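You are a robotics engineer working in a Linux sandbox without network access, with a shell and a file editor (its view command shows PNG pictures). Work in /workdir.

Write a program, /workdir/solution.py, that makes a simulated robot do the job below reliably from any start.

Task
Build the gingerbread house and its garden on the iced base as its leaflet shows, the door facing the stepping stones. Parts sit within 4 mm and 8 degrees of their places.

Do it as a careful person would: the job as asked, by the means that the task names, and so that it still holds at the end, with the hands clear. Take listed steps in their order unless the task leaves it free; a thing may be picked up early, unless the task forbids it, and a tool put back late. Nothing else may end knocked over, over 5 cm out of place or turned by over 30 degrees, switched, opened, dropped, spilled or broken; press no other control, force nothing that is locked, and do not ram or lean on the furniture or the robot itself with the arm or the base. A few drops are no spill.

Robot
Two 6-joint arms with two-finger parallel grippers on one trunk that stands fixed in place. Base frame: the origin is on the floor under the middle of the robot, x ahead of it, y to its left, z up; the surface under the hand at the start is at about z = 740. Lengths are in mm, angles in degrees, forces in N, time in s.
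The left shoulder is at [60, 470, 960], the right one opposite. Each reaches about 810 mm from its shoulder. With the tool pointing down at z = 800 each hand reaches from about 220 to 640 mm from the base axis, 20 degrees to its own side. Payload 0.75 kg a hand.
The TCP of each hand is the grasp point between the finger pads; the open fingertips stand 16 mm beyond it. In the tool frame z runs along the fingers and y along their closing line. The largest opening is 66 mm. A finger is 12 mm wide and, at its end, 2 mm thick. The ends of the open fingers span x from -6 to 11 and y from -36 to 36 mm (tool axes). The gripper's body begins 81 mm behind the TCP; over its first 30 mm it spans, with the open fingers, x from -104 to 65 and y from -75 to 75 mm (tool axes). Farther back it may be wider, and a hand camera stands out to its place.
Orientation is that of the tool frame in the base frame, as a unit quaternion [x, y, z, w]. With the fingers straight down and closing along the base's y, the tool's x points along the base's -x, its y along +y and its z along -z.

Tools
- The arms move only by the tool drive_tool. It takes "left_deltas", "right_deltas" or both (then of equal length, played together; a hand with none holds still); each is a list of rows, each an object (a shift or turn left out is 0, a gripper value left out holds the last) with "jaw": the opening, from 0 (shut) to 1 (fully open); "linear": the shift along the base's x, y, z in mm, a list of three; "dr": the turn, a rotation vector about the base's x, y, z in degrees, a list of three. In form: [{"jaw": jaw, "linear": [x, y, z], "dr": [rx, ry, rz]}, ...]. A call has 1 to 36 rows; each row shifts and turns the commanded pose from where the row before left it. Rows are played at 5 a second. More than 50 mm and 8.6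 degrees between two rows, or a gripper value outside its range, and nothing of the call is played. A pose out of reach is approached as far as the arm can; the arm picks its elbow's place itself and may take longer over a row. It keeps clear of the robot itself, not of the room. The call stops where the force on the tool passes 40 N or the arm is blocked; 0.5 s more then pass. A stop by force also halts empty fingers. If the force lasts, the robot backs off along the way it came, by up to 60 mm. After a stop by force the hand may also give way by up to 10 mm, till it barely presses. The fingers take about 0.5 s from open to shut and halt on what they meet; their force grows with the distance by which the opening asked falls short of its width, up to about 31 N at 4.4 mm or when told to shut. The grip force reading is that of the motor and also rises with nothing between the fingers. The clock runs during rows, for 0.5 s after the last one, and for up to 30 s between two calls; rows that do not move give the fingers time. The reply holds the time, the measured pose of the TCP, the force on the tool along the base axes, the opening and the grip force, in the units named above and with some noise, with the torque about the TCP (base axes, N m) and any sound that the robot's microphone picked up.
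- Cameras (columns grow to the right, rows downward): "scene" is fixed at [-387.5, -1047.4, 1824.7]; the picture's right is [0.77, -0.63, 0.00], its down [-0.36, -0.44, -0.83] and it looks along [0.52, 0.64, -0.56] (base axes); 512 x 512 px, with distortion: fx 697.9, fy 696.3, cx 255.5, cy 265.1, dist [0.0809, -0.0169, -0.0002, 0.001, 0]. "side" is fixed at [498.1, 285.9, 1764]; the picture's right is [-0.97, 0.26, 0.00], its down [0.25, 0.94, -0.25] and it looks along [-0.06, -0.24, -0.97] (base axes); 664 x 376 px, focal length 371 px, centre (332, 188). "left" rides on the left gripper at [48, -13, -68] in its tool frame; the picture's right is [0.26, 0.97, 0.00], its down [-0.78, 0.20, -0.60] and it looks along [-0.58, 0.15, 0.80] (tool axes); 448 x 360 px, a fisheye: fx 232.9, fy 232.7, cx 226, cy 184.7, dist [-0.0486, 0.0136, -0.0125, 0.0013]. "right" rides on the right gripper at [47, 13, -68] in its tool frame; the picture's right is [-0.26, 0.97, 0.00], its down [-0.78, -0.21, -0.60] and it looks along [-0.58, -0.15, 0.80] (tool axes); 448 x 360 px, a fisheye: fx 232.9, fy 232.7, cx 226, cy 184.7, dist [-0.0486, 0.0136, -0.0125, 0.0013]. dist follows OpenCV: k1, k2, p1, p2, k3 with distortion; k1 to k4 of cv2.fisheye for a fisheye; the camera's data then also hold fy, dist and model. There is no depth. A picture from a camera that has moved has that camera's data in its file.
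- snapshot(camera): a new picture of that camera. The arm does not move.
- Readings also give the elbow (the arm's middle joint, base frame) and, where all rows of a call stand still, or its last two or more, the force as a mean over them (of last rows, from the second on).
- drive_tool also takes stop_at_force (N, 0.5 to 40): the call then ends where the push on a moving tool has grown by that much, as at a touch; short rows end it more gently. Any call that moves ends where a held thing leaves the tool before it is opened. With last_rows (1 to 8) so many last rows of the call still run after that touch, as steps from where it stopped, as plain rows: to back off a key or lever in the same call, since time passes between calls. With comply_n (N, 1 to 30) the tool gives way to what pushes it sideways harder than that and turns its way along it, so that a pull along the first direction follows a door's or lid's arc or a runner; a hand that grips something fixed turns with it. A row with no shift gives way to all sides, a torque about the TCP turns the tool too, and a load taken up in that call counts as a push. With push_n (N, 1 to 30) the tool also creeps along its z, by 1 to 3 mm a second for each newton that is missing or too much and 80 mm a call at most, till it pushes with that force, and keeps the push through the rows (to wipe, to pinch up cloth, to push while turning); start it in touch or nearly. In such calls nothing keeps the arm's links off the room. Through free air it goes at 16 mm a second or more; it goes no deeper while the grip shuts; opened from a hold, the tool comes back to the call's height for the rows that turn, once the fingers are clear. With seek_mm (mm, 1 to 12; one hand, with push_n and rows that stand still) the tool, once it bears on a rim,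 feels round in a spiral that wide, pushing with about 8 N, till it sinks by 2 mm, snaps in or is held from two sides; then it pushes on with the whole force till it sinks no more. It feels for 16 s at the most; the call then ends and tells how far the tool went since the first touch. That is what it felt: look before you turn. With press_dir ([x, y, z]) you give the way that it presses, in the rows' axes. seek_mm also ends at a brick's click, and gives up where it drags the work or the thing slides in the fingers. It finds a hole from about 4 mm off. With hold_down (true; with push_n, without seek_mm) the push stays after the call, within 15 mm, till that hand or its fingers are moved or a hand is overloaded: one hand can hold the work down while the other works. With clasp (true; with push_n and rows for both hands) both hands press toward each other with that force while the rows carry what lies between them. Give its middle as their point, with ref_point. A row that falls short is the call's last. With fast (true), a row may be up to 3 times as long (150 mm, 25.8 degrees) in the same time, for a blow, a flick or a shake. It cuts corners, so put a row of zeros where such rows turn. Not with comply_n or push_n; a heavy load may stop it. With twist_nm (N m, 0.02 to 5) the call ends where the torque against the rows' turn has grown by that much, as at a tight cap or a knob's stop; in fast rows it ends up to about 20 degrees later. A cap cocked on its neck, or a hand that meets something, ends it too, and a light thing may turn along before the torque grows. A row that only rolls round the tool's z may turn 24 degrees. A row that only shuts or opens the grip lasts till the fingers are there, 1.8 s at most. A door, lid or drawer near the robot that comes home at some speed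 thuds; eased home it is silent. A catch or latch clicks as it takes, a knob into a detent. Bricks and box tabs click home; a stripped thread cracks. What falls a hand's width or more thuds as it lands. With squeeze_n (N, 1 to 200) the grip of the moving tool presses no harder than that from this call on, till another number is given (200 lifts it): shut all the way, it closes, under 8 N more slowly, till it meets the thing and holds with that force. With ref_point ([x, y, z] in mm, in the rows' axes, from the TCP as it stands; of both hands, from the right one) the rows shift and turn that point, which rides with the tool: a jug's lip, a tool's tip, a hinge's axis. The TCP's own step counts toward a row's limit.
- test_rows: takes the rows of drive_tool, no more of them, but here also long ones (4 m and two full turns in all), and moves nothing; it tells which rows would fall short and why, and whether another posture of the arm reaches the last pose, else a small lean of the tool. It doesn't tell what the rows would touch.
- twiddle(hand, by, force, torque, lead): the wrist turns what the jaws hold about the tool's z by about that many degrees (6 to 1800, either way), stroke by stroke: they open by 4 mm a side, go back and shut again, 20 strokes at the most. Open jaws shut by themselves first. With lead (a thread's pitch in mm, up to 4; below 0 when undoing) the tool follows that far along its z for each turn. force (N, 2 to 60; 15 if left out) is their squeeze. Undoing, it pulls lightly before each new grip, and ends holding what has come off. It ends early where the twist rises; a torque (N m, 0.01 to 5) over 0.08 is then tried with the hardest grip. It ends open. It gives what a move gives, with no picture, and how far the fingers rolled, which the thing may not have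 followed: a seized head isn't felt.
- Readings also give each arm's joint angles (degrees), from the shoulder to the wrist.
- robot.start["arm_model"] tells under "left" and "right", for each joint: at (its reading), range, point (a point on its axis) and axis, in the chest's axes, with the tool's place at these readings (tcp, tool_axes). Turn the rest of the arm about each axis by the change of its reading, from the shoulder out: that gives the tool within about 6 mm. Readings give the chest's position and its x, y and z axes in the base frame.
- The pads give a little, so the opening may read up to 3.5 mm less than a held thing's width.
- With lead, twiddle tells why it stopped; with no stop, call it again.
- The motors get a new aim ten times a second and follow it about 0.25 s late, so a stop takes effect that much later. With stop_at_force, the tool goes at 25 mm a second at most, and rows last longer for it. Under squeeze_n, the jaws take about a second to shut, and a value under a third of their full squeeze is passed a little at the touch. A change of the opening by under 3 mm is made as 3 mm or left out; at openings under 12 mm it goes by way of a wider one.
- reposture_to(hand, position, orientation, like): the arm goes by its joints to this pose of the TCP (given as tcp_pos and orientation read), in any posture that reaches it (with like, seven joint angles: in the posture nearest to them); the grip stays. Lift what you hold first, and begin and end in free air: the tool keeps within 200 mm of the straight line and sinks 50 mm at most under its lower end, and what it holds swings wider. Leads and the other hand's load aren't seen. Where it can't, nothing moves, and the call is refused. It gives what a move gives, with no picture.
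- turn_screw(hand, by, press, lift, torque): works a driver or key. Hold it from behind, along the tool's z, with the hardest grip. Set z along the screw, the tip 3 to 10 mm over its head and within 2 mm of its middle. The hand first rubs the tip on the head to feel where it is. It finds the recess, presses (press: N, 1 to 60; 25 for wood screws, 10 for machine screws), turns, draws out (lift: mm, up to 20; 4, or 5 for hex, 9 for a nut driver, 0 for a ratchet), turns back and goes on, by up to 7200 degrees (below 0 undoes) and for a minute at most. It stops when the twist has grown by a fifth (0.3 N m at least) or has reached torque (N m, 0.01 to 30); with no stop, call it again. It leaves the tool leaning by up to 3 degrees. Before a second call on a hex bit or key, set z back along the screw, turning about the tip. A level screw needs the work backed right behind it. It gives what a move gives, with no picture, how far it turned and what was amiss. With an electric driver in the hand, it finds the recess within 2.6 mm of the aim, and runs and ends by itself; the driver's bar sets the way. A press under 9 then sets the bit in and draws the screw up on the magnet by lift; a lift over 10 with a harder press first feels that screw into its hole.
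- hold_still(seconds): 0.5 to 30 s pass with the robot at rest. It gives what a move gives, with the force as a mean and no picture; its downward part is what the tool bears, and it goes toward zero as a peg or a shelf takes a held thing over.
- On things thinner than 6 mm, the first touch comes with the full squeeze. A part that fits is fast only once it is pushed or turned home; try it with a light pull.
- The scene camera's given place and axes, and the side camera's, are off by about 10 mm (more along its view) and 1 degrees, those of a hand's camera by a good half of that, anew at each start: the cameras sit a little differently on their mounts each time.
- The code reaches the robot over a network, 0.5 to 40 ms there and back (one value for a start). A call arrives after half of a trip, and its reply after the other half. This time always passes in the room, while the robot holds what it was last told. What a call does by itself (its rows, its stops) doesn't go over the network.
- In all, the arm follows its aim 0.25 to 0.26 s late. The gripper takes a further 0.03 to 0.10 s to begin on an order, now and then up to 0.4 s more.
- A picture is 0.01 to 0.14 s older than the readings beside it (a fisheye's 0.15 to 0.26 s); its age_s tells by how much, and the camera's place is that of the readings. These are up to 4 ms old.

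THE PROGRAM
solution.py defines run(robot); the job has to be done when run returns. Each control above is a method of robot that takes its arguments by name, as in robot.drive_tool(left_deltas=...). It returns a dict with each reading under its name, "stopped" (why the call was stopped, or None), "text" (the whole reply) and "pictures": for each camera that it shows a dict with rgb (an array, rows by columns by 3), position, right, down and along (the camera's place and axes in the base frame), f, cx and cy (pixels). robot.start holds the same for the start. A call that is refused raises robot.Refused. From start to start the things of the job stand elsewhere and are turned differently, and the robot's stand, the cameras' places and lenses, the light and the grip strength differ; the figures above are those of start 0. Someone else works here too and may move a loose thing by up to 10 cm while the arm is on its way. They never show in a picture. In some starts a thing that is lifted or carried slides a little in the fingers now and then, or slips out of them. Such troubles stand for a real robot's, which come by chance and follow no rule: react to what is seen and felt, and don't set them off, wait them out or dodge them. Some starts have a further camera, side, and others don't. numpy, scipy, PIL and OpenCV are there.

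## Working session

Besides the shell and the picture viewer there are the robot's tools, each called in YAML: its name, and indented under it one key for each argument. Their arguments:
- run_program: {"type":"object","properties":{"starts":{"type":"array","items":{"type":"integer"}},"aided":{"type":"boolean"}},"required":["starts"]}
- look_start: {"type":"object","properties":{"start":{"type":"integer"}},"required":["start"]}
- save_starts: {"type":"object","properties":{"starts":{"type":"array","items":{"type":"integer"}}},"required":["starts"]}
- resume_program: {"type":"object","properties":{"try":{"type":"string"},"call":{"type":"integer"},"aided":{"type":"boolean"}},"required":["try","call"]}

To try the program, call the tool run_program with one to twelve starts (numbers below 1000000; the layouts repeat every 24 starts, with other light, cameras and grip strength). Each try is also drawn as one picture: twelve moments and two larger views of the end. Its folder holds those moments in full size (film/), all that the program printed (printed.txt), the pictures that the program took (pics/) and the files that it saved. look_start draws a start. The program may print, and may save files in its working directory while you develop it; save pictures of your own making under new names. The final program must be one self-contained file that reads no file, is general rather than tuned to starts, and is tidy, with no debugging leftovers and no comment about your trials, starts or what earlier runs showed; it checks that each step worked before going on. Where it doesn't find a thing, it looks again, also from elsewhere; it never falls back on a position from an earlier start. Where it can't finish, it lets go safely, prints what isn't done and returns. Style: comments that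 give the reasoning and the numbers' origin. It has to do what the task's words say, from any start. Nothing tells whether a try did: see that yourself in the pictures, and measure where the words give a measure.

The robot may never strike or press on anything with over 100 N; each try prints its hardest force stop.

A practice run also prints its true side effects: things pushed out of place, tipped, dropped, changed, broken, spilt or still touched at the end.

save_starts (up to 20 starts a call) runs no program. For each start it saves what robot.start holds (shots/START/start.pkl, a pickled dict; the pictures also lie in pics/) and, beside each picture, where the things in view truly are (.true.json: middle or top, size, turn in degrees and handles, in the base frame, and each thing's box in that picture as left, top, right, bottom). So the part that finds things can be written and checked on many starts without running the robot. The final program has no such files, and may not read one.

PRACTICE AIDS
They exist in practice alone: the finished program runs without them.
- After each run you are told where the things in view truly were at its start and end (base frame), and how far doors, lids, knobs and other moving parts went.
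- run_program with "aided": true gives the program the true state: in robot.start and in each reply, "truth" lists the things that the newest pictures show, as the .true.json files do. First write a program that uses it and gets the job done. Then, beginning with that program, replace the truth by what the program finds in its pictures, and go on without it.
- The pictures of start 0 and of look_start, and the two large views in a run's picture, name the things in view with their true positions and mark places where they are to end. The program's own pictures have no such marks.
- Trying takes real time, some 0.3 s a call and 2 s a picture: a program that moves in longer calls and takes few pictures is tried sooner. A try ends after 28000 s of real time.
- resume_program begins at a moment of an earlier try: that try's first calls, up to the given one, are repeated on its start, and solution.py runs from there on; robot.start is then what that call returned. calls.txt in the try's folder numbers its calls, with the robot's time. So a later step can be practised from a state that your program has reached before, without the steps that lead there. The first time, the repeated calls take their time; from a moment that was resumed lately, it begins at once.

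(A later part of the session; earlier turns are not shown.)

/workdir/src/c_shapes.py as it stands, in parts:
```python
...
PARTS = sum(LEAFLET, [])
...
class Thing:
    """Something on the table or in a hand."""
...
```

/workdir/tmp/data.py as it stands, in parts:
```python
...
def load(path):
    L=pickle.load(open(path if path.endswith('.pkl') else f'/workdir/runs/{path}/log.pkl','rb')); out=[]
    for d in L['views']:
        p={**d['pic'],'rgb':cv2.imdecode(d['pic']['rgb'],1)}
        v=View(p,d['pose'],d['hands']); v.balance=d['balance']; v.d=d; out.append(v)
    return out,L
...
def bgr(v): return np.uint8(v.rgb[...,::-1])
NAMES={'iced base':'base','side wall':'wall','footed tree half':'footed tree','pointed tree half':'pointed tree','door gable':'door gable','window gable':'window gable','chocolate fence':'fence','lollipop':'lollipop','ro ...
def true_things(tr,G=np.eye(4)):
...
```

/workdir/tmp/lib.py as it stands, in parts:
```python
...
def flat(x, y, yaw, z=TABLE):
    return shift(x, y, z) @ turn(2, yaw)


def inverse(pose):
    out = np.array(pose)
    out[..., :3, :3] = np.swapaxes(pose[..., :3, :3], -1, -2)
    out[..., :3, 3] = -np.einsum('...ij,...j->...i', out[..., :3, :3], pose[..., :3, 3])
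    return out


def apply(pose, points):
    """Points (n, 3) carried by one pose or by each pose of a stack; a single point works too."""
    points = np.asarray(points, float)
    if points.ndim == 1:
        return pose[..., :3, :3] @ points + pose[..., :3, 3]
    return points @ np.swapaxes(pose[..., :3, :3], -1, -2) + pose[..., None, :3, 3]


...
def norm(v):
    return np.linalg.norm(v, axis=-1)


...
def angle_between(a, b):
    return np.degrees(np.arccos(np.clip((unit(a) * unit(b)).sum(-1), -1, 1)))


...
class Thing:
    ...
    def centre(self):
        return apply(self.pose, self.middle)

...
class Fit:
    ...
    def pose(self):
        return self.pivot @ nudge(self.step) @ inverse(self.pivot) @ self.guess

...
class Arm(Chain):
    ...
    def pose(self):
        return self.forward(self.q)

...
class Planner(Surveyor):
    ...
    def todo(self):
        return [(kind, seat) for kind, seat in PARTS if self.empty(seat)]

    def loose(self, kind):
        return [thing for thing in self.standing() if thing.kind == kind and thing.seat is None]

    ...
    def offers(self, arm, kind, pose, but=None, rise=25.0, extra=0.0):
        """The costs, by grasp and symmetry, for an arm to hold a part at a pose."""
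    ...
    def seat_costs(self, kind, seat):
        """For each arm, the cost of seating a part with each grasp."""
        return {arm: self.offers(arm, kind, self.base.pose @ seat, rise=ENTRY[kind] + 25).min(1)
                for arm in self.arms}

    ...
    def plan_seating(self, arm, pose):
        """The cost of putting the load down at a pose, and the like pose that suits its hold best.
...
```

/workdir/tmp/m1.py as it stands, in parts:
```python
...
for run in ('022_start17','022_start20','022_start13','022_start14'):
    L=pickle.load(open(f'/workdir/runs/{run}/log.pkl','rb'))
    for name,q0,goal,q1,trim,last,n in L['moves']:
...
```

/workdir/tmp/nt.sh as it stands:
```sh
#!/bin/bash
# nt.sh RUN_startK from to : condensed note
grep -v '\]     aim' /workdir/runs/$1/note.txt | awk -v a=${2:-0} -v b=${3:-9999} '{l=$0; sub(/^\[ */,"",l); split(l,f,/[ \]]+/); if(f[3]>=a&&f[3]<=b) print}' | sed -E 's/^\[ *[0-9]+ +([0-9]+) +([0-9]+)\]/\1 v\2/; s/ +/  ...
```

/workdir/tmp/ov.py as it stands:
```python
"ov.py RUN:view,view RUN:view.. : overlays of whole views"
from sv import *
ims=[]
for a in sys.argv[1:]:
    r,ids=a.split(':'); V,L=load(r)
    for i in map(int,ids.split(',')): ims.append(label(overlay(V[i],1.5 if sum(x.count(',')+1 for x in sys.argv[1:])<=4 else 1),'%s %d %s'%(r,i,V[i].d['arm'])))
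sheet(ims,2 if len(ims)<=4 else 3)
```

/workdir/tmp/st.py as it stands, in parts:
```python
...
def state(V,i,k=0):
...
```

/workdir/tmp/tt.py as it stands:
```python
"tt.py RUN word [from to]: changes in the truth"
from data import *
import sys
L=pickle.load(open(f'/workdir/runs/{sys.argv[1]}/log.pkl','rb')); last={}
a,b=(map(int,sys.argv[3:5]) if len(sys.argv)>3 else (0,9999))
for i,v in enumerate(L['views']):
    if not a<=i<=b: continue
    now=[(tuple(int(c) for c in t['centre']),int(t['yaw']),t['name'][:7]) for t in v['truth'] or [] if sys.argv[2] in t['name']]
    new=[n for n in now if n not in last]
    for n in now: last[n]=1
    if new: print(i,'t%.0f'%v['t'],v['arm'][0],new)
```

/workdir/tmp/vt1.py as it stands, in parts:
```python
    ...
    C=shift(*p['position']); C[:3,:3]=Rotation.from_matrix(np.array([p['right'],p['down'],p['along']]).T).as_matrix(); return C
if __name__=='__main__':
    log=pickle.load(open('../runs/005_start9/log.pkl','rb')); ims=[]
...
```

```bash
cd /workdir/tmp; cat > t2.py <<'E'
from st import *
V,L=load('028_start100')
for i in (226,227,228):
    b=state(V,i); seat=[s for k,s in b.todo() if k=='lollipop'][0]; sc=b.seat_costs('lollipop',seat)
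    print(i,(b.base.pose@seat)[:3,3],[(a.name,np.isfinite(sc[a]).sum(),sc[a].min().round(1)) for a in b.arms])
    for arm in b.arms:
        if arm.load: print(' holding',arm.name,b.plan_seating(arm,b.base.pose@seat)[0],angle_between(arm.hold[:3,2],-Z))
    for t in b.loose('lollipop'):
        for arm in b.arms:
            o=b.offers(arm,'lollipop',t.pose,t).min(1); print(' ',t.pose[:3,3].round(),t.pose[:3,2],arm.name,o.min().round(1),(o+sc[arm]).min().round(1))
E
python3 t2.py; ./nt.sh 028_start100 220 232 | cut -c1-120
```

```text
226 [391.48 -38.14 794.5 ] [('left', np.int64(174), np.float64(2.5)), ('right', np.int64(328), np.float64(0.8))]
  [500. 173. 749.] [-0.99  0.05  0.16] left 1.9 7.6
  [500. 173. 749.] [-0.99  0.05  0.16] right inf inf
  [659. -99. 745.] [-0.93  0.31  0.18] left inf inf
  [659. -99. 745.] [-0.93  0.31  0.18] right inf inf
227 [391.48 -38.14 794.5 ] [('left', np.int64(174), np.float64(2.5)), ('right', np.int64(328), np.float64(0.8))]
 holding left 5.564367198541095 65.0
  [659. -99. 745.] [-0.93  0.31  0.18] left inf inf
  [659. -99. 745.] [-0.93  0.31  0.18] right inf inf
228 [391.48 -38.14 794.5 ] [('left', np.int64(174), np.float64(2.5)), ('right', np.int64(328), np.float64(0.8))]
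 holding left inf 68.25965747875037
  [659. -99. 745.] [-0.93  0.31  0.18] left inf inf
  [659. -99. 745.] [-0.93  0.31  0.18] right inf inf
1264 v220 verify SEATED stem [377 89 764]m0.72 n111 [0.4 -0.8 -0.5 0.6 -0.5 0.4]
1272 v221 inspect lollipop [363 244 746]m0.88 n68 [2.4 -0.7 -2 -1.1 1.7 0.8]
1283 v222 pregrasp m0.88 n68 [-0.5 0.5 0 -0.2 -0.5 0]
1293 v222 closed 20.0/23 force 6.6 [-0 -0.6 -0.6 0.1 0.1 -0.1]
1296 v223 gauge v1 try0 m0.94 n55 [-1.2 1.1 3.1 -0.8 2.3 -1.7] 
1296 v223 pick True lollipop [362 245 770] left tilt 16 gap 20.0 slack 26
1314 v224 gauge v1 try0 m0.86 n55 [-1.2 0.2 1.2 -0.8 2.1 -0.6] 
1323 v224 put_down [490 170 752]
1333 v226 inspect lollipop [520 172 745]m0.84 n153 [9.8 2.9 -2.9 -1.1 -1.2 -2.7]
1338 v227 pregrasp m0.88 n66 [-0.1 -0 0.5 0.4 -0.1 0.1]
1349 v227 closed 20.8/23 force 4.3 [-0 -0.5 0.1 -0 0.1 0.3]
1352 v228 gauge v1 try0 m0.82 n56 [-0.9 1.1 1.8 0.5 3.3 -1.3] 
1352 v228 pick True lollipop [520 172 768] left tilt 16 gap 20.8 slack 30
1362 v229 gauge v1 try0 m0.83 n56 [-0.4 0.1 0.7 0.6 0.9 0.2] 
1371 v229 put_down [490 170 752]
1382 v231 inspect lollipop [515 171 746]m0.80 n130 [5.3 1.9 -2.3 -0.3 -0.7 -1.3]
1386 v232 pregrasp m0.87 n68 [-0.2 -0.3 -0.2 0.5 -0.6 0.1]
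1396 v232 closed 20.3/23 force 5.0 [-0.6 0.5 -0.8 -0.1 -0.1 0.1]
```

```bash
cd /workdir/tmp; for s in 101 103 105 109; do echo == $s; W=125 ./nt.sh 028_start$s | grep -n -E "TROUBLE|UNSEATED|STOP|take_stock|follow" | head -14; done
```

```text
== 101
145:1129 v173 hand_over TROUBLE no free way for the right arm [('hand_over', 2138), ('travel', 1182)]
146:1174 v182 follow base [371 103 749]m0.97 n686 [0.3 0.6 0.1 -0 0 -0.1]
147:1174 v182 follow rack [489 367 748]m0.96 n643 [0 -0.7 -0.7 0 0 -0.2]
148:1174 v182 follow block [451 -176 750]m0.03 n1316 [-1.6 1.1 0 -0 -0 -0.3]
153:1214 v188 verify UNSEATED roof [397 97 834]m0.87 n459 [-3 -2.1 0 -0.3 -0.1 -0.1]
159:1214 v188 take_stock missing []
160:1214 v188 step TROUBLE no free spot for the pointed tree [('step', 2519), ('build_in', 2480), ('plan_put_down', 1958)]
161:1266 v198 follow base [372 103 749]m0.97 n487 [-0.4 0.4 0.6 -0 0 -0.2]
162:1266 v198 follow rack [489 367 748]m0.98 n980 [0.1 -0.4 -1.4 0 0 -0.2]
163:1266 v198 follow block [451 -176 750]m0.02 n1484 [2.6 -0.1 -0 0 -0 2.1]
172:1285 v202 take_stock missing []
173:1285 v202 step TROUBLE no free spot for the pointed tree [('step', 2519), ('build_in', 2480), ('plan_put_down', 1958)]
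== 103
11:227 v35 drag TROUBLE the base is no longer where it was [('drag', 2274)]
12:278 v45 follow base [536 49 749]m0.32 n1640 [-0.7 0.8 -0.4 -0 0 0.1]
13:278 v45 follow rack [466 287 746]m0.83 n683 [0.3 -0.6 -0.1 -0 0 -0.2]
14:278 v45 follow block [490 -289 749]m0.60 n1608 [0.8 -0.2 -0.3 -0 0 -0.1]
17:278 v45 take_stock missing []
18:298 v46 STOP stopped in row 1 (left hand): the arm was blocked (hand on something outside); the commanded pose is now the mea
19:299 v46 drag TROUBLE the left arm did not get there: stopped in row 1 (left hand): the arm was blocked (hand on something out
20:354 v56 follow base [431 8 749]m0.25 n1419 [-0.8 0.3 -0.4 0 0 -0.3]
21:354 v56 follow rack [466 287 746]m0.81 n727 [0.4 -0.5 -0.5 0 0 -0.2]
22:354 v56 follow block [490 -289 749]m0.68 n1201 [0.3 -0.4 -0.5 -0 0 -0.2]
25:354 v56 take_stock missing []
254:1757 v338 verify UNSEATED lollipop [421 -14 750]m0.83 n33 [0.2 0.1 -0.5 -0.9 1.9 -0.5]
255:1808 v348 follow base [383 3 749]m0.91 n585 [0.2 -0.3 -0.5 0 0 -0.1]
256:1808 v348 follow rack [466 287 746]m0.93 n1141 [0.8 -0.7 -0.3 0 0 -0.2]
== 105
256:1804 v299 verify UNSEATED lollipop [447 25 748]m0.61 n63 [-0 -0 -0.1 -0.6 -0.3 -3.6]
257:1860 v309 follow base [353 -4 748]m0.83 n626 [0.8 0.3 -1.1 -0 0 0.2]
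258:1860 v309 follow rack [416 216 745]m0.92 n1081 [0.6 1.2 -1.1 -0 0 -0.3]
259:1860 v309 follow block [454 -292 748]m0.03 n1225 [2.7 -2 0 0 -0 -1.5]
275:1909 v317 take_stock missing []
297:2032 v341 verify UNSEATED lollipop [441 43 748]m0.76 n70 [-0 0.1 -0.2 -4 -3.2 -5.8]
298:2088 v351 follow base [353 -4 748]m0.81 n449 [0.4 0.1 -0.8 -0 -0 -0.2]
299:2088 v351 follow rack [416 216 745]m0.85 n934 [0.2 0.2 -1.1 -0 0 -0.2]
300:2088 v351 follow block [454 -292 748]m0.05 n1098 [1.8 -4.6 -0.1 0 0 -1.8]
307:2126 v358 verify UNSEATED roof [424 -36 833]m0.13 n363 [0.2 0.3 -0.7 -0.6 -1.4 -0.7]
315:2143 v360 take_stock missing []
491:3102 v531 STOP stopped in row 1 (left hand): the force on the tool passed its limit at 40 N (the readings are from after the 
492:3102 v531 drag TROUBLE the left arm did not get there: stopped in row 1 (left hand): the force on the tool passed its limit a
493:3157 v541 follow base [352 -3 748]m0.63 n281 [1.6 -1 -0.4 -0 0 0.2]
== 109
233:1602 v287 verify UNSEATED lollipop [432 13 749]m0.65 n48 [0.1 -0 -0.3 -1.3 0.6 1.7]
234:1657 v297 follow base [351 -22 749]m0.67 n562 [0.3 -0.9 -0.1 -0 -0 0.3]
235:1657 v297 follow rack [394 213 747]m0.91 n1212 [0.4 -0.6 -0.8 -0 0 0.4]
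236:1657 v297 follow block [399 -275 750]m0.02 n1194 [-0.5 0.5 -0 0 -0 -1.1]
250:1716 v307 take_stock missing []
266:1799 v322 verify UNSEATED lollipop [442 27 751]m0.56 n62 [-0.1 -0.3 0.3 3 -2.7 -3.2]
267:1852 v332 follow base [351 -22 749]m0.81 n496 [0.7 -0.8 -0.6 -0 -0 0.4]
268:1852 v332 follow rack [394 213 747]m0.89 n913 [0.8 0.6 -0.3 -0 0 0.6]
269:1852 v332 follow block [399 -275 750]m0.02 n1106 [-0.7 1.9 0 -0 0 0.7]
277:1892 v339 verify UNSEATED roof [408 -47 835]m0.12 n457 [-0.2 0 -0.1 -0.1 -0.7 -0.2]
284:1928 v344 take_stock missing []
328:2189 v386 verify UNSEATED lollipop [436 23 749]m0.55 n60 [-0.3 -0.1 -0.5 2.2 0 -1.9]
329:2245 v396 follow base [351 -22 749]m0.87 n468 [0.5 0.5 -0.2 -0 0 -0]
330:2245 v396 follow rack [394 213 747]m0.92 n1131 [0.8 0.7 -1.5 -0 0 0.4]
```

```bash
cd /workdir/tmp; for s in 101 105 109; do echo == $s; python3 tt.py 028_start$s roof 150 400 | cut -c1-130 | tail -7; done; echo; W=150 ./nt.sh 028_start105 336 358 | grep -v sight_base | tail -12; W=150 ./nt.sh 028_start101 160 188 | grep -v sight_base | head -20
```

```text
== 101
150 t985 r [((393, 98, 832), -93, 'roof pa'), ((398, 171, 832), 87, 'roof pa')]
== 105
373 t2243 r [((425, -34, 832), -4, 'roof pa')]
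382 t2307 r [((352, -27, 832), 176, 'roof pa')]
384 t2314 r [((353, -27, 832), 177, 'roof pa'), ((427, -32, 832), -3, 'roof pa')]
389 t2362 l [((352, -28, 832), 178, 'roof pa'), ((426, -34, 832), -2, 'roof pa')]
393 t2392 l [((351, -28, 832), 178, 'roof pa'), ((431, -32, 835), 2, 'roof pa')]
395 t2396 l [((351, -29, 832), 178, 'roof pa'), ((442, -42, 824), 31, 'roof pa')]
396 t2396 r [((442, -41, 824), 31, 'roof pa')]
== 109
229 t1317 r [((418, -52, 832), -2, 'roof pa')]
310 t1754 l [((507, -52, 761), -2, 'roof pa')]
351 t1999 r [((507, -53, 781), -2, 'roof pa')]
352 t2004 r [((418, -57, 891), -2, 'roof pa')]
353 t2013 r [((418, -57, 850), -2, 'roof pa')]
355 t2020 r [((420, -54, 832), -1, 'roof pa')]
357 t2028 r [((419, -53, 832), -2, 'roof pa')]

2088 v351 follow rack [416 216 745]m0.85 n934 [0.2 0.2 -1.1 -0 0 -0.2]
2088 v351 follow block [454 -292 748]m0.05 n1098 [1.8 -4.6 -0.1 0 0 -1.8]
2112 v355 verify SEATED stem [314 46 765]m0.72 n228 [0.6 0.1 0.5 -0.1 0.1 0.1]
2112 v355 verify SEATED pointed tree [265 21 794]m0.59 n182 [-0.6 0.1 0.8 0.1 -0.1 0.4]
2112 v355 verify SEATED pointed tree [260 -54 794]m0.53 n258 [1 0.8 1 0.3 0.3 1.2]
2112 v355 verify SEATED footed tree [260 -54 781]m0.56 n242 [-0.2 -0.1 0.7 1.2 0.1 0.5]
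2112 v355 verify SEATED footed tree [265 21 781]m0.65 n199 [0.4 -0.1 0.8 -0.5 -0.3 0.2]
2112 v355 verify SEATED candy stick [387 -34 857]m0.56 n240 [-0.5 -0.6 -1.3 0.7 -0.1 0.3]
2126 v358 verify UNSEATED roof [424 -36 833]m0.13 n363 [0.2 0.3 -0.7 -0.6 -1.4 -0.7]
2126 v358 verify SEATED roof [348 -32 833]m0.86 n496 [0.8 0.9 -0.3 0.1 0.6 -0.3]
2126 v358 verify SEATED door gable [388 6 802]m0.54 n341 [-0.6 0.7 0.4 -0.2 -0.2 -0.1]
2126 v358 verify SEATED window gable [383 -74 802]m0.57 n88 [-0.6 0.1 0.6 -0.2 0.1 -0.4]
1055 v161 gauge v2 try0 m0.66 n103 [-0.2 0.1 0 1.9 -0.3 -0.6] AT [-1.7 -0.3 9.8 -2.2 15.2 0.2]
1061 v163 gauge v2 try0 m0.65 n89 [0.1 0.4 -0 1.5 -1.1 -0.9] AT [0.9 0.4 2.2 0.2 -0.7 0.3]
1065 v165 gauge v2 try1 m0.67 n89 [-0.2 0.3 -0.2 1.7 0.5 -0.7] AT [0.6 0.3 0.6 0.1 0.3 -0.4]
1072 v167 verify SEATED footed tree [349 14 782]m0.77 n148 [0.6 0.9 0.6 0.3 0.2 0.3]
1078 v168 inspect pointed tree [406 322 784]m0.80 n62 [-1 0.7 0.1 -0.2 1.2 0.4]
1086 v169 pregrasp m0.77 n56 [-5.8 -2 0.2 8.4 0.1 -1.9]
1099 v169 closed 4.5/6 force 29.7 [-0.3 0.5 1.1 0 -0 -0.1]
1102 v170 gauge v1 try1 m0.75 n39 [-7.7 -0 6.6 0.6 10.2 -0.8] 
1102 v170 pick True pointed tree [407 329 799] left tilt 20 gap 4.3 slack 33
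1109 v171 gauge v1 try1 m0.72 n50 [-10.2 1.6 -2.6 0.5 -2.8 -0.4] 
1125 v173 gauge v2 try1 m0.64 n120 [13 -0.4 0.5 0.6 -7.8 0.1] 
1129 v173 hand_over TROUBLE no free way for the right arm [('hand_over', 2138), ('travel', 1182)]
1174 v182 follow base [371 103 749]m0.97 n686 [0.3 0.6 0.1 -0 0 -0.1]
1174 v182 follow rack [489 367 748]m0.96 n643 [0 -0.7 -0.7 0 0 -0.2]
1174 v182 follow block [451 -176 750]m0.03 n1316 [-1.6 1.1 0 -0 -0 -0.3]
1192 v185 verify SEATED footed tree [349 15 782]m0.87 n166 [0.4 0.5 1 0 0.1 -0.6]
1192 v185 verify SEATED footed tree [424 11 782]m0.85 n178 [-0.1 -0.2 0.5 0.1 -0 0.1]
1192 v185 verify SEATED candy stick [401 137 858]m0.70 n327 [-0.9 -0.7 -0.4 -0 0.2 0.2]
1192 v185 verify SEATED roof [403 175 834]m0.66 n182 [-0.8 -1.6 -0 0.2 0.2 -0.2]
1214 v188 verify UNSEATED roof [397 97 834]m0.87 n459 [-3 -2.1 0 -0.3 -0.1 -0.1]
```

```bash
cd /workdir/tmp; cat > ts.py <<'E'
"ts.py RUN [starts]: true places of the built parts against their seats, the first time each is believed seated and at the end"
from data import *
import sys,glob
def offsets(run,pick=-1):
    L=pickle.load(open(f'/workdir/runs/{run}/log.pkl','rb')); last={}; out={}
    for v in L['views']:
        tr=v['truth'] or []; base=[t for t in tr if 'base' in t['name']]
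        if not base: continue
        G=flat(*base[0]['centre'][:2],base[0]['yaw'],0)
        for t in tr:
            k=NAMES[t['name']]
            for n,(kind,seat) in enumerate(PARTS):
                if kind==k:
                    d=apply(inverse(G),t['centre'])-Thing(kind,seat).centre
                    if norm(d)<12 and not any(h and a==k for a,_,_,h in v['things']): out.setdefault(n,[]).append(d)
    return out
if __name__=='__main__':
  for run in sys.argv[1:]:
    o=offsets(run); print(run[-3:],' '.join('%s%s'%(PARTS[n][0][0],o[n][-1].round().astype(int)) for n in sorted(o)).replace('[ ','[').replace('  ',' '))
E
python3 ts.py 028_start{100..111}
```

```text
100 Traceback (most recent call last):
  File "/workdir/tmp/ts.py", line 19, in <module>
    o=offsets(run); print(run[-3:],' '.join('%s%s'%(PARTS[n][0][0],o[n][-1].round().astype(int)) for n in sorted(o)).replace('[ ','[').replace('  ',' '))
  File "/workdir/tmp/ts.py", line 11, in offsets
    k=NAMES[t['name']]
      ~~~~~^^^^^^^^^^^
KeyError: 'meringue stalk'
```

```bash
cd /workdir/tmp; sed -i "s/k=NAMES\[t\['name'\]\]$/k=NAMES.get(t['name'])/" ts.py; sed -i "s/'roof panel':'roof'}/'roof panel':'roof','meringue stalk':'stem'}/" data.py; python3 ts.py 028_start{100..111}; python3 - <<'E'
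import pickle
L=pickle.load(open('/workdir/runs/028_start101/log.pkl','rb'))
print(set(t['name'] for v in L['views'] for t in v['truth'] or []))
print([ (t['name'],t['centre'],t['size'],t['yaw']) for t in L['views'][184]['truth'] if t['name'][:4] in('roof','iced','door','wind')])
from lib import *
print([Thing(k,s).centre.round(1) for k,s in PARTS[2:6]])
E
```

```text
100 
101 
102 
103 
104 
105 
106 
107 
108 
109 
110 
111 
{'lollipop', 'iced base', 'door gable', 'window gable', 'footed tree half', 'meringue stalk', 'pointed tree half', 'roof panel', 'side wall', 'chocolate fence'}
[('iced base', [367.0, 103.0, 749.0], [268.0, 200.0, 18.0], -93.0), ('door gable', [357.0, 136.0, 803.0], [135.0, 7.0, 90.0], 87.0), ('window gable', [438.0, 132.0, 803.0], [135.0, 7.0, 90.0], 87.0), ('roof panel', [393.0, 98.0, 832.0], [73.0, 120.0, 31.0], -93.0), ('roof panel', [398.0, 171.0, 832.0], [73.0, 120.0, 31.0], 87.0)]
[array([-35.,  68.,  63.]), array([-35., -12.,  63.]), array([ 2.6, 28. , 94.1]), array([-72.6,  28. ,  94.1])]
```

```bash
cd /workdir/tmp; sed -i "s/base\[0\]\['yaw'\],0)/base[0]['yaw'],TABLE)/" ts.py; python3 ts.py 028_start{100..111} | sed 's/  */ /g'
```

```text
100 w[0 0 0] w[0 1 0] w[0 1 0] d[1 0 0] r[-1 1 -2] r[1 1 -2] f[0 2 0] f[0 1 0] p[0 1 0] p[0 0 0] l[2 0 0]
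101 w[2 1 0] w[2 0 0] w[2 1 0] d[3 0 0] r[1 -2 -2] r[3 -1 -2] f[1 1 0] f[1 2 0]
102 w[0 1 0] w[1 1 0] w[1 1 0] d[1 2 0] r[1 2 -2] r[2 4 -2] f[0 0 0] f[0 1 0] p[-1 0 0] p[1 1 0] l[1 2 0]
103 w[0 0 0] w[-2 0 0] w[0 0 0] d[-1 0 0] r[0 -1 -1] r[0 0 -2] f[0 -1 0] f[0 0 0] p[0 -2 0] p[1 0 0] l[3 -1 0]
104 w[0 0 0] w[0 1 0] w[0 1 0] d[1 0 0] r[0 -1 -2]
105 w[-1 0 0] w[0 -1 0] w[-1 0 0] d[0 -1 0] r[-1 -1 -2] r[-5 -2 1] f[0 -1 0] f[0 -1 0] p[-1 0 0] p[-1 0 0] l[ 0 -4 -11] l[0 2 0] f[-2 1 0] f[-2 -1 0] f[-2 -1 0]
106 w[1 0 0] w[1 -1 0] w[2 0 0] d[2 0 0] r[2 -2 -2] r[2 0 -2] f[0 0 0] f[0 0 0] p[0 2 0] p[0 1 0] l[0 0 0] l[-2 -1 0] f[-1 0 0] f[0 0 0] f[1 0 0]
107 w[1 0 0] w[-1 -1 0] w[0 -1 0] d[1 -1 0] r[-1 1 -2]
108 w[1 1 0] w[1 0 0] w[1 1 0] d[0 0 0] r[0 1 -2] r[1 2 -2]
109 w[1 0 0] w[0 0 0] w[1 1 0] d[-1 0 0] r[0 -2 -2] r[0 3 -2] f[0 0 0] f[0 1 0] p[1 1 0] p[0 2 0] l[-2 -1 0]
110 w[-1 0 0] w[0 0 0] w[0 1 0]
111 w[0 -1 0] w[-1 0 0] w[-1 0 0] d[-1 -1 0] r[-1 -3 -1]
```

```bash
cd /workdir/tmp; python3 - <<'E'
from ts import *
for s in (101,102,104,106,108,109,111):
    o=offsets(f'028_start{s}')
    for n in (2,3,4,5):
        if n in o:
            a=np.array(o[n]); keep=[0]+[i for i in range(1,len(a)) if norm(a[i]-a[i-1])>.3]
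            if n>3 or 0: print(s,PARTS[n][0][:4],' '.join('%d:%s'%(i,a[i][:2].round(1)) for i in keep[:7]).replace('  ',' '), '| gables',np.mean([o[k][-1][:2] for k in (2,3)],0).round(1))
E
for s in 102 109 111; do W=150 ./nt.sh 028_start$s | grep -A3 "lower roof" | grep -E "AT|verify"| head -6; done
```

```text
101 roof 0:[-0.  0.2] 7:[ 0. -0.8] 17:[ 2.1 -1.7] 25:[ 2.1 -2.7] 27:[ 2.1 -1.7] 29:[ 1.1 -1.8] | gables [2.4 0.8]
101 roof 0:[ 1. -0.7] 10:[ 3. -0.6] 18:[ 3.1 -1.6] 20:[ 3. -0.6] | gables [2.4 0.8]
102 roof 0:[ 0.1 -0.2] 150:[-0.  0.8] 152:[-0.2 1.7] 367:[0.8 1.9] 378:[0.6 2.9] 380:[0.8 1.9] | gables [1.  1.5]
102 roof 0:[ 0.5 -0.9] 46:[ 1.4 -0.8] 113:[1.3 0.2] 115:[ 1.4 -0.8] 146:[1.3 0.2] 150:[ 1.4 -0.8] 361:[ 2.4 -0.6] | gables [1.  1.5]
104 roof 0:[-0.5 -0.8] | gables [0.5 0.2]
106 roof 0:[-1.9 -2.9] 28:[-0.9 -2.9] 92:[ 0.1 -2.8] 141:[ 0.1 -1.8] 244:[ 0. -0.8] 250:[ 1.1 -1.8] 270:[ 0.6 -1.7] | gables [ 2.  -0.2]
106 roof 0:[ 0.1 -0.8] 49:[ 1. -0.7] 238:[1. 0.3] 244:[2. 0.3] 263:[3. 0.4] 264:[ 1.5 -0.9] 268:[1.4 0.1] | gables [ 2.  -0.2]
108 roof 0:[-0.1 1.3] | gables [0.4 0.6]
108 roof 0:[0.8 0.9] 40:[0.7 1.8] | gables [0.4 0.6]
109 roof 0:[-0.4 -2.9] 74:[-0.5 -1.9] 76:[ 0.5 -1.9] 201:[-0.4 -2.9] 205:[-0.5 -1.9] | gables [-0.   0.3]
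109 roof 0:[ 0.6 -2.5] 79:[ 1.6 -2.5] 160:[ 0.6 -1.5] 257:[0.5 2.5] | gables [-0.   0.3]
111 roof 0:[-1.2 -2.7] | gables [-1.1 -0.6]
667 v111 gauge v2 try0 m0.46 n207 [0 -0.2 0.4 -0.3 -1.9 -0.3] AT [0.2 0.3 -0.2 1.5 -0.8 0.4]
674 v113 verify SEATED roof [372 82 833]m0.78 n262 [0 -0.7 -0.2 -0.4 0.1 0.1]
784 v125 gauge v2 try0 m0.59 n226 [0.5 0.1 -0.1 -0.1 -1.2 0] AT [0.9 1.5 -1 0.5 -1.1 0.1]
790 v127 verify SEATED roof [383 156 833]m0.83 n278 [-0.6 0.9 -0.7 0.8 -0.1 -0]
837 v140 gauge v2 try0 m0.58 n314 [0.3 0.1 -0.1 0.5 -0.5 0.7] AT [0.8 -1.2 0.7 -0.1 -0.5 -0.9]
844 v142 verify SEATED roof [348 -51 834]m0.86 n447 [-0.8 1.9 0.3 -0.1 0.4 -0.3]
898 v150 gauge v2 try0 m0.64 n336 [0.4 0.1 -0.2 -0.4 -0.1 0] AT [-0.1 0.7 0.8 0.4 -0 0.2]
906 v152 verify SEATED roof [423 -53 834]m0.85 n460 [0.3 2.5 0.2 -0.2 -0.5 -0.3]
2021 v357 gauge v2 try0 m0.67 n320 [-0 -0.2 -0.1 -0.2 0.3 0.1] AT [1.5 0.3 0.3 -0.1 0.2 0.1]
2028 v359 verify SEATED roof [423 -54 834]m0.86 n459 [0.8 1.1 0.1 -0.1 -0.1 -0.2]
696 v124 gauge v2 try0 m0.64 n348 [-0.1 -0.1 -0.6 -0.7 0.5 0.3] AT [0.7 -1.2 -0.9 -0.9 -0.1 -0.9]
703 v126 verify SEATED roof [354 -42 834]m0.85 n461 [0.3 1.9 -0 0 0.7 -0.2]
```

```bash
cd /workdir/tmp; W=150 ./nt.sh 028_start109 306 312 | head -9; python3 ov.py 028_start105:355,356,357 028_start109:307,308,310
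```

```text
1710 v306 verify SEATED wall [343 -51 779]m0.47 n75 [-1.3 -1.4 1.3 -1 0.9 3.2]
1716 v307 verify SEATED wall [427 -54 779]m0.67 n33 [0.1 0.2 -0 -1.3 0.2 0]
1716 v307 review done
1716 v307 take_stock missing []
1726 v308 inspect lollipop [432 13 746]m0.87 n28 [0.3 0.1 -3.3 0.8 -0.8 -1.4]
1731 v309 pregrasp m0.64 n26 [-1.2 0.3 -0.8 0 -0.1 0.1]
1744 v309 closed 20.4/23 force 5.8 [-0.5 -1.3 -1.2 0.2 0.2 0.1]
1747 v310 gauge v1 try0 m0.11 n8 [-0.1 0 -0.1 -0 -0 0] 
1747 v310 pick True lollipop [432 15 765] left tilt 25 gap 20.0 slack 19
```

View /workdir/tmp/a.png

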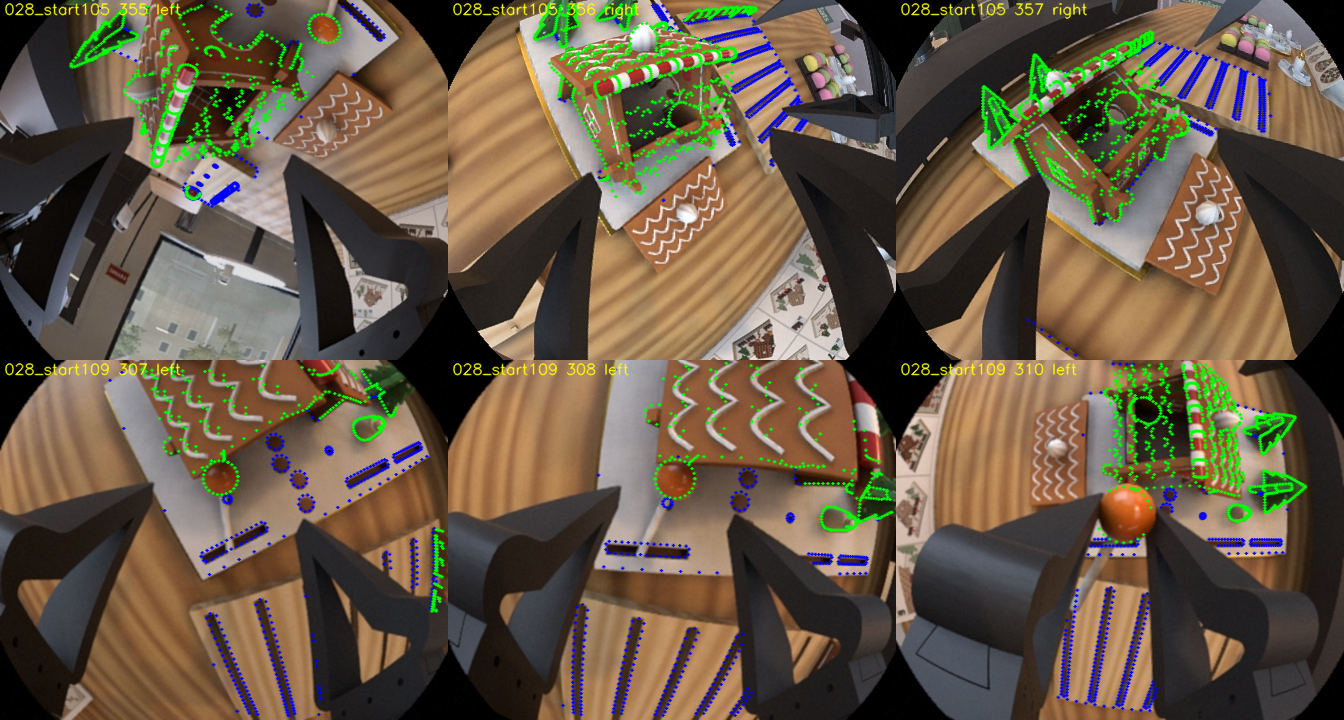

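```bash
cd /workdir; ls; wc -l src/*.py; cat build.py; cat src/l_handle.py
```

```text
build.py
note.txt
pics
runs
shots
solution.py
src
src_v2
src_v3
src_v4
start0
tmp
   129 src/a_maths.py
    72 src/b_kin.py
   206 src/c_shapes.py
   145 src/d_edges.py
   321 src/e_vision.py
   165 src/f_arm.py
   210 src/g_bench.py
    58 src/h_calibrate.py
   298 src/i_survey.py
    84 src/j_grasps.py
   367 src/k_plan.py
   245 src/l_handle.py
   266 src/m_build.py
  2566 total
import glob,sys
parts=sorted(glob.glob('/workdir/src/*.py'))
src=''.join(open(p).read() for p in parts)
open('/workdir/tmp/lib.py','w').write(src)
if len(sys.argv)>1:
    extra=''.join(open(f).read() for f in sys.argv[1:] if f!='final')
    open('/workdir/solution.py','w').write(src+extra)


# ---------------------------------------------------------------------------------------------
# Handling
# ---------------------------------------------------------------------------------------------

class Handler(Planner):
    """Single actions. Each checks its outcome and raises Trouble if that is not as meant."""

    def opening(self, tool, width, things):
        """The widest handy opening that keeps the fingers off the neighbours."""
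        gaps = np.minimum(width + np.array([26, 20, 15, 11, 7]), OPEN)
        room = self.clearance(carried(tool, hand_balls(gaps)), things)
        return gaps[np.argmax(room >= min(room[-1] - 0.5, 5))]

    def close_on(self, arm, thing, grasp, width):
        """Go in along the fingers, in steps too short to harm what they may land on, and shut them."""
        tool, gap = thing.pose @ grasp, arm.gap
        for back, pace, within in ((BACK - 6, 10, 2.5), (25, 8, 4), (14, 8, 1.8), (0, 5, 1.4)):
            goal = tool @ shift(z=-back)
            arm.glide(goal, pace)
            arm.settle(goal, within)
            if (inverse(goal) @ arm.pose)[2, 3] < -4.5:
                break
        else:
            arm.grip(0, SQUEEZE[thing.kind])
        if arm.gap > gap - 2 or not arm.holds(width):
            arm.grip(gap)
            arm.glide(tool @ shift(z=-BACK))
            thing.lost = not self.other(arm).load
            raise Trouble(f'the {thing.kind} was missed')
        arm.load, arm.hold, arm.grasp, arm.width = thing, inverse(grasp), grasp, width
        thing.seat = None

    def let_go(self, arm, gap=None):
        """Take the tension out of the arm, open, and back off along the fingers."""
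        gap = gap or self.opening(arm.pose, arm.width, self.standing())
        arm.follow(arm.q[None], free=False)
        arm.load = None
        arm.grip(gap)
        arm.glide(arm.pose @ shift(z=-BACK - 8), 7)

    def pick(self, thing, arm, grasp, width, trust):
        """Take a part up, unless a last look speaks against its pose and that is not trusted."""
        tool = thing.pose @ grasp
        self.travel(arm, tool @ shift(z=-BACK), self.opening(tool, width, self.standing(thing)))
        leaning = upright(thing.kind, thing.pose)
        fit = self.refit(thing.kind, thing.pose, [self.snap(arm)], [thing], [1 if leaning else 0.5])
        if fit.match > 0.4 and misfit(thing, fit.pose)[0] < (14 if leaning else 5):
            thing.pose = fit.pose
        elif fit.count > 15 and not trust:
            return False
        self.close_on(arm, thing, grasp, width)
        arm.glide(raised(arm.pose, 24), 6)
        self.gauge(arm, [self.snap(arm)])
        return True

    def gauge(self, arm, views):
        """Measure how the load sits in the hand. It can slide and turn between the pads."""
        kind, pads, fits = arm.load.kind, shift(TIP_X, 0, 8), []
        slip = difference(pads, arm.hold @ arm.grasp @ pads)
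        spread = np.array([2, 1, 2, 3, 4, 3])
        if kind in ('candy stick', 'stem') or kind in PLATES and arm.width < 8:
            # Its faces lie flush with the pads, whatever earlier pictures have made of it.
            slip, spread = slip * [1, 0, 1, 0, 1, 0], np.array([2, 0.8, 2, 0.9, 3, 0.9])
        guess = arm.pose @ pads @ nudge(slip) @ inverse(arm.grasp @ pads)
        for loose in (1, 2, 4, 8):
            fits.append(Fit(kind, guess, views, spread * [loose, 1, loose, 1, loose, 1],
                            self.standing(), arm.pose @ pads))
            if fits[-1].match > (0.65 if loose < 4 else 0.4):
                break
        fit = max(fits, key=lambda fit: fit.match - 0.04 * fits.index(fit))
        if fit.match > 0.4:
            arm.hold, arm.load.pose = inverse(arm.pose) @ fit.pose, fit.pose
        return fit.match > 0.4

    def hand_over(self, giver, seat_costs):
        taker, thing = self.other(giver), giver.load
        grasp, width = self.plan_pass(giver, seat_costs)
        self.travel(giver, self.plan_meeting(giver, grasp, width))
        views, bound = [self.snap(giver)], taker.solve(thing.pose @ grasp)

        def wish(ways, q):
            return across(giver.pose, 0)(ways, q) + np.abs(q - bound).max(1) / 45

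        with contextlib.suppress(Trouble):
            views.append(self.look(thing.centre, [taker], (170, 220, 280, 350), wish, [thing], False))
        self.gauge(giver, views)
        grasp, width = self.plan_pass(giver, seat_costs, taker_only=True)
        self.travel(taker, thing.pose @ grasp @ shift(z=-BACK - 15), width + 16, shoo=False)
        self.close_on(taker, thing, grasp, width)
        self.let_go(giver, giver.width + 16)
        taker.check_load()

    def put_down(self, arm, pose):
        """Lay the load on the table, or let it fall the last bit if the fingers get there first."""
        def tool(height):
            tool = pose @ inverse(arm.hold)
            lowest = np.min(carried(tool, hand_balls(arm.gap)) @ [0, 0, 1, -1])
            return raised(tool, height + max(TABLE - lowest, 0))

        thing = arm.load
        self.travel(arm, tool(25))
        self.gauge(arm, [self.snap(arm)])
        arm.glide(tool(5), 6)
        arm.glide(tool(-1.5), 3, free=False)
        self.let_go(arm)
        thing.pose = pose

    def sight_base(self, views):
        """Follow the base if it has moved; then take each view's own error out by it."""
        loads = [arm.load for arm in self.arms if arm.load]
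        fit = self.fit('base', self.base.pose, views, [self.base])
        if fit.match < 0.4 and fit.count > 30:
            raise Trouble('the base is no longer where it was')
        if fit.count > 30:
            self.place_base(flat(*fit.pose[:2, 3], yaw_of(fit.pose), self.base.pose[2, 3]))
        for view in views:
            fit = Fit('base', self.base.pose, [view], [0.7, 0.7, 0.7, 0.15, 0.15, 0.15],
                      self.standing(self.base) + loads)
            view.pose = self.base.pose @ inverse(fit.pose) @ view.pose

    def watch(self, arm, watchers):
        """Bring the base's pose and the load's up to date; returns whether the load was made out."""
        views = [self.snap(each) for each in watchers]
        self.sight_base(views)
        return self.gauge(arm, views)

    def lower(self, arm, seat, watchers, stray):
        """One try at bringing the load down into its seat. Where it catches, it bears only with
        what 4 mm of the soft arm give, some 3 N, and the pictures show that it has stayed behind.
        """
        load, pose = arm.load, self.base.pose @ seat
        stages = inverse(self.base.pose), self.plan_entry(arm, moved(pose, stray))
        stages = [stages[0] @ np.array(poses) for poses in stages[1]]
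        feet = load.middle + np.outer([1, -1], FOOT.get(load.kind, 0) * X)
        feet -= load.size[2] * Z * bool(GATES[load.kind])

        def tool(place, height=0):
            return raised(self.base.pose @ place, height) @ inverse(arm.hold)

        # A move down through free air tells the friction for the last bit, which goes the same way.
        arm.glide(tool(stages[0][0], 16), 5)
        arm.glide(tool(stages[0][0], 7), 4)
        arm.settle(tool(stages[0][0], 7), 1.3)
        for places in stages:
            for place in places:
                arm.glide(tool(place), 5 if ENTRY[load.kind] > 20 else 3, free=False)
            if not self.watch(arm, watchers) and load.kind in PLATES:
                return False
            heights, aims = (apply(each, feet)[:, 2] for each in (load.pose, self.base.pose @ place))
            behind = (heights - aims)[aims < aims.min() + 1].max()
            if behind > (4.5 if places is stages[-1] else 2.4):
                return False
        aside = norm((load.centre - apply(self.base.pose @ seat, load.middle))[:2])
        return aside < 3 and misfit(load, self.base.pose @ seat)[1] < (10 if load.kind == 'cap' else 6)

    def seat(self, arm, seat):
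        """Build the load in at its seat on the base, and return pictures of it.

        If the load turns out to sit wrong in the hand for that, it is kept and there are none.
        """
        thing, helper, entry = arm.load, self.other(arm), ENTRY[arm.load.kind]

        def suits(most=180.0):
            nonlocal seat
            cost, pose = self.plan_seating(arm, self.base.pose @ seat)
            seat = inverse(self.base.pose) @ pose
            return np.isfinite(cost) and norm(difference(thing.pose, pose)[3:]) <= most

        def tool(height):
            return raised(self.base.pose @ seat @ inverse(arm.hold), height)

        # First from above all that is built, in case the base was moved meanwhile.
        suits()
        top = max(each.centre[2] + 50 for each in [self.base, *self.riders(self.base)])
        self.travel(arm, arm.lifted(tool(0), max(top - (self.base.pose @ seat)[2, 3], entry + 25)))
        self.watch(arm, [arm])
        if not suits():
            return []
        self.travel(arm, tool(entry + 14))
        tilted = self.base.pose @ seat @ turn(1, entry_tilt(thing.kind) * np.array([-1, 0, 1]))
        arm.claim = arm.solve(np.array([*tilted @ inverse(arm.hold), tool(0) @ shift(z=-BACK)]))
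        target = apply(self.base.pose @ seat, PART_BALLS[thing.kind][:, :3]) + entry * Z
        wish = from_side(tool(0)[:3] @ arm.hold[:, 2], 0.1) if thing.kind == 'roof' else across(tool(0))
        watchers = [arm]
        try:
            with contextlib.suppress(Trouble):
                watchers.append(self.post(target, [helper], wish=wish, but=[thing], shoo=False))
            self.watch(arm, watchers)
            for catches in range(12):
                if not suits(25):
                    return []
                # The pictures may mislead by some tenths of a millimetre: the aim spirals outward.
                stray = 0.35 * np.sqrt(catches) * turn(2, 137.5 * catches)[:3, 0]
                if self.lower(arm, seat, watchers, stray):
                    self.let_go(arm)
                    thing.seat, thing.pose = seat, self.base.pose @ seat
                    return [self.snap(each) for each in watchers]
                arm.glide(raised(arm.pose, entry + 12 - (arm.pose - tool(0))[2, 3]), 5, free=False)
                arm.anchor()
                self.check_bearers(thing.kind, seat, watchers)
            raise Trouble(f'the {thing.kind} does not go in')
        finally:
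            arm.claim = None

    def bearers(self, kind, seat):
        """The built-in parts on which a part at this seat rests."""
        return [thing for thing in self.built()
                if kind in BEARS.get(thing.kind, ()) and norm((thing.seat - seat)[:2, 3]) < 62]

    def check_bearers(self, kind, seat, watchers):
        """A catch may have knocked over what the load is to rest on."""
        views = [self.snap(each) for each in watchers]
        for thing in self.bearers(kind, seat):
            fit = self.refit(thing.kind, thing.pose, views, [thing], [1])
            if fit.count > 25 and (fit.match < 0.3 or misfit(thing, fit.pose)[1] > 9):
                raise Trouble(f'the {thing.kind} has been knocked')

    def drag(self, holder, step):
        """Wedge the shut fingertips into a free slot and draw the holder along with them."""
        arm, tool = self.plan_drag(holder, step)
        self.travel(arm, tool @ shift(z=-BACK), 0)
        fit = self.fit(holder.kind, holder.pose, [self.snap(arm)], [holder], 0.5)
        if fit.match < 0.3:
            raise Trouble(f'the {holder.kind} is no longer where it was')
        tool = fit.pose @ inverse(holder.pose) @ tool
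        arm.glide(raised(tool, 9))
        arm.settle(raised(tool, 9), 1.2)
        arm.glide(raised(tool, -9), 4, free=False)   # the tips wedge some 5 mm deep, under about 5 N
        start, lead = arm.pose, np.zeros(3)
        if start[2, 3] < tool[2, 3] - 1:
            for share in [*np.linspace(0, 1, int(norm(step) / 20) + 2)[1:], 1, 1]:
                goal = moved(tool, share * step)
                arm.play([arm.order_for(arm.solve(raised(moved(goal, lead), -12)))], lag=90)
                # The soft arm trails by some 25 mm; the order leads it by as much.
                lead = np.clip(lead + 0.5 * (goal - arm.pose)[:3, 3] * [1, 1, 0], -40, 40)
        self.shift_holder(holder, moved(holder.pose, (arm.pose - start)[:3, 3] * [1, 1, 0]))
        arm.anchor()
        arm.glide(raised(arm.pose, 30), 6)

    def shift_holder(self, holder, pose):
        for thing in self.riders(holder):
            thing.pose = pose @ inverse(holder.pose) @ thing.pose
        holder.pose = pose
```

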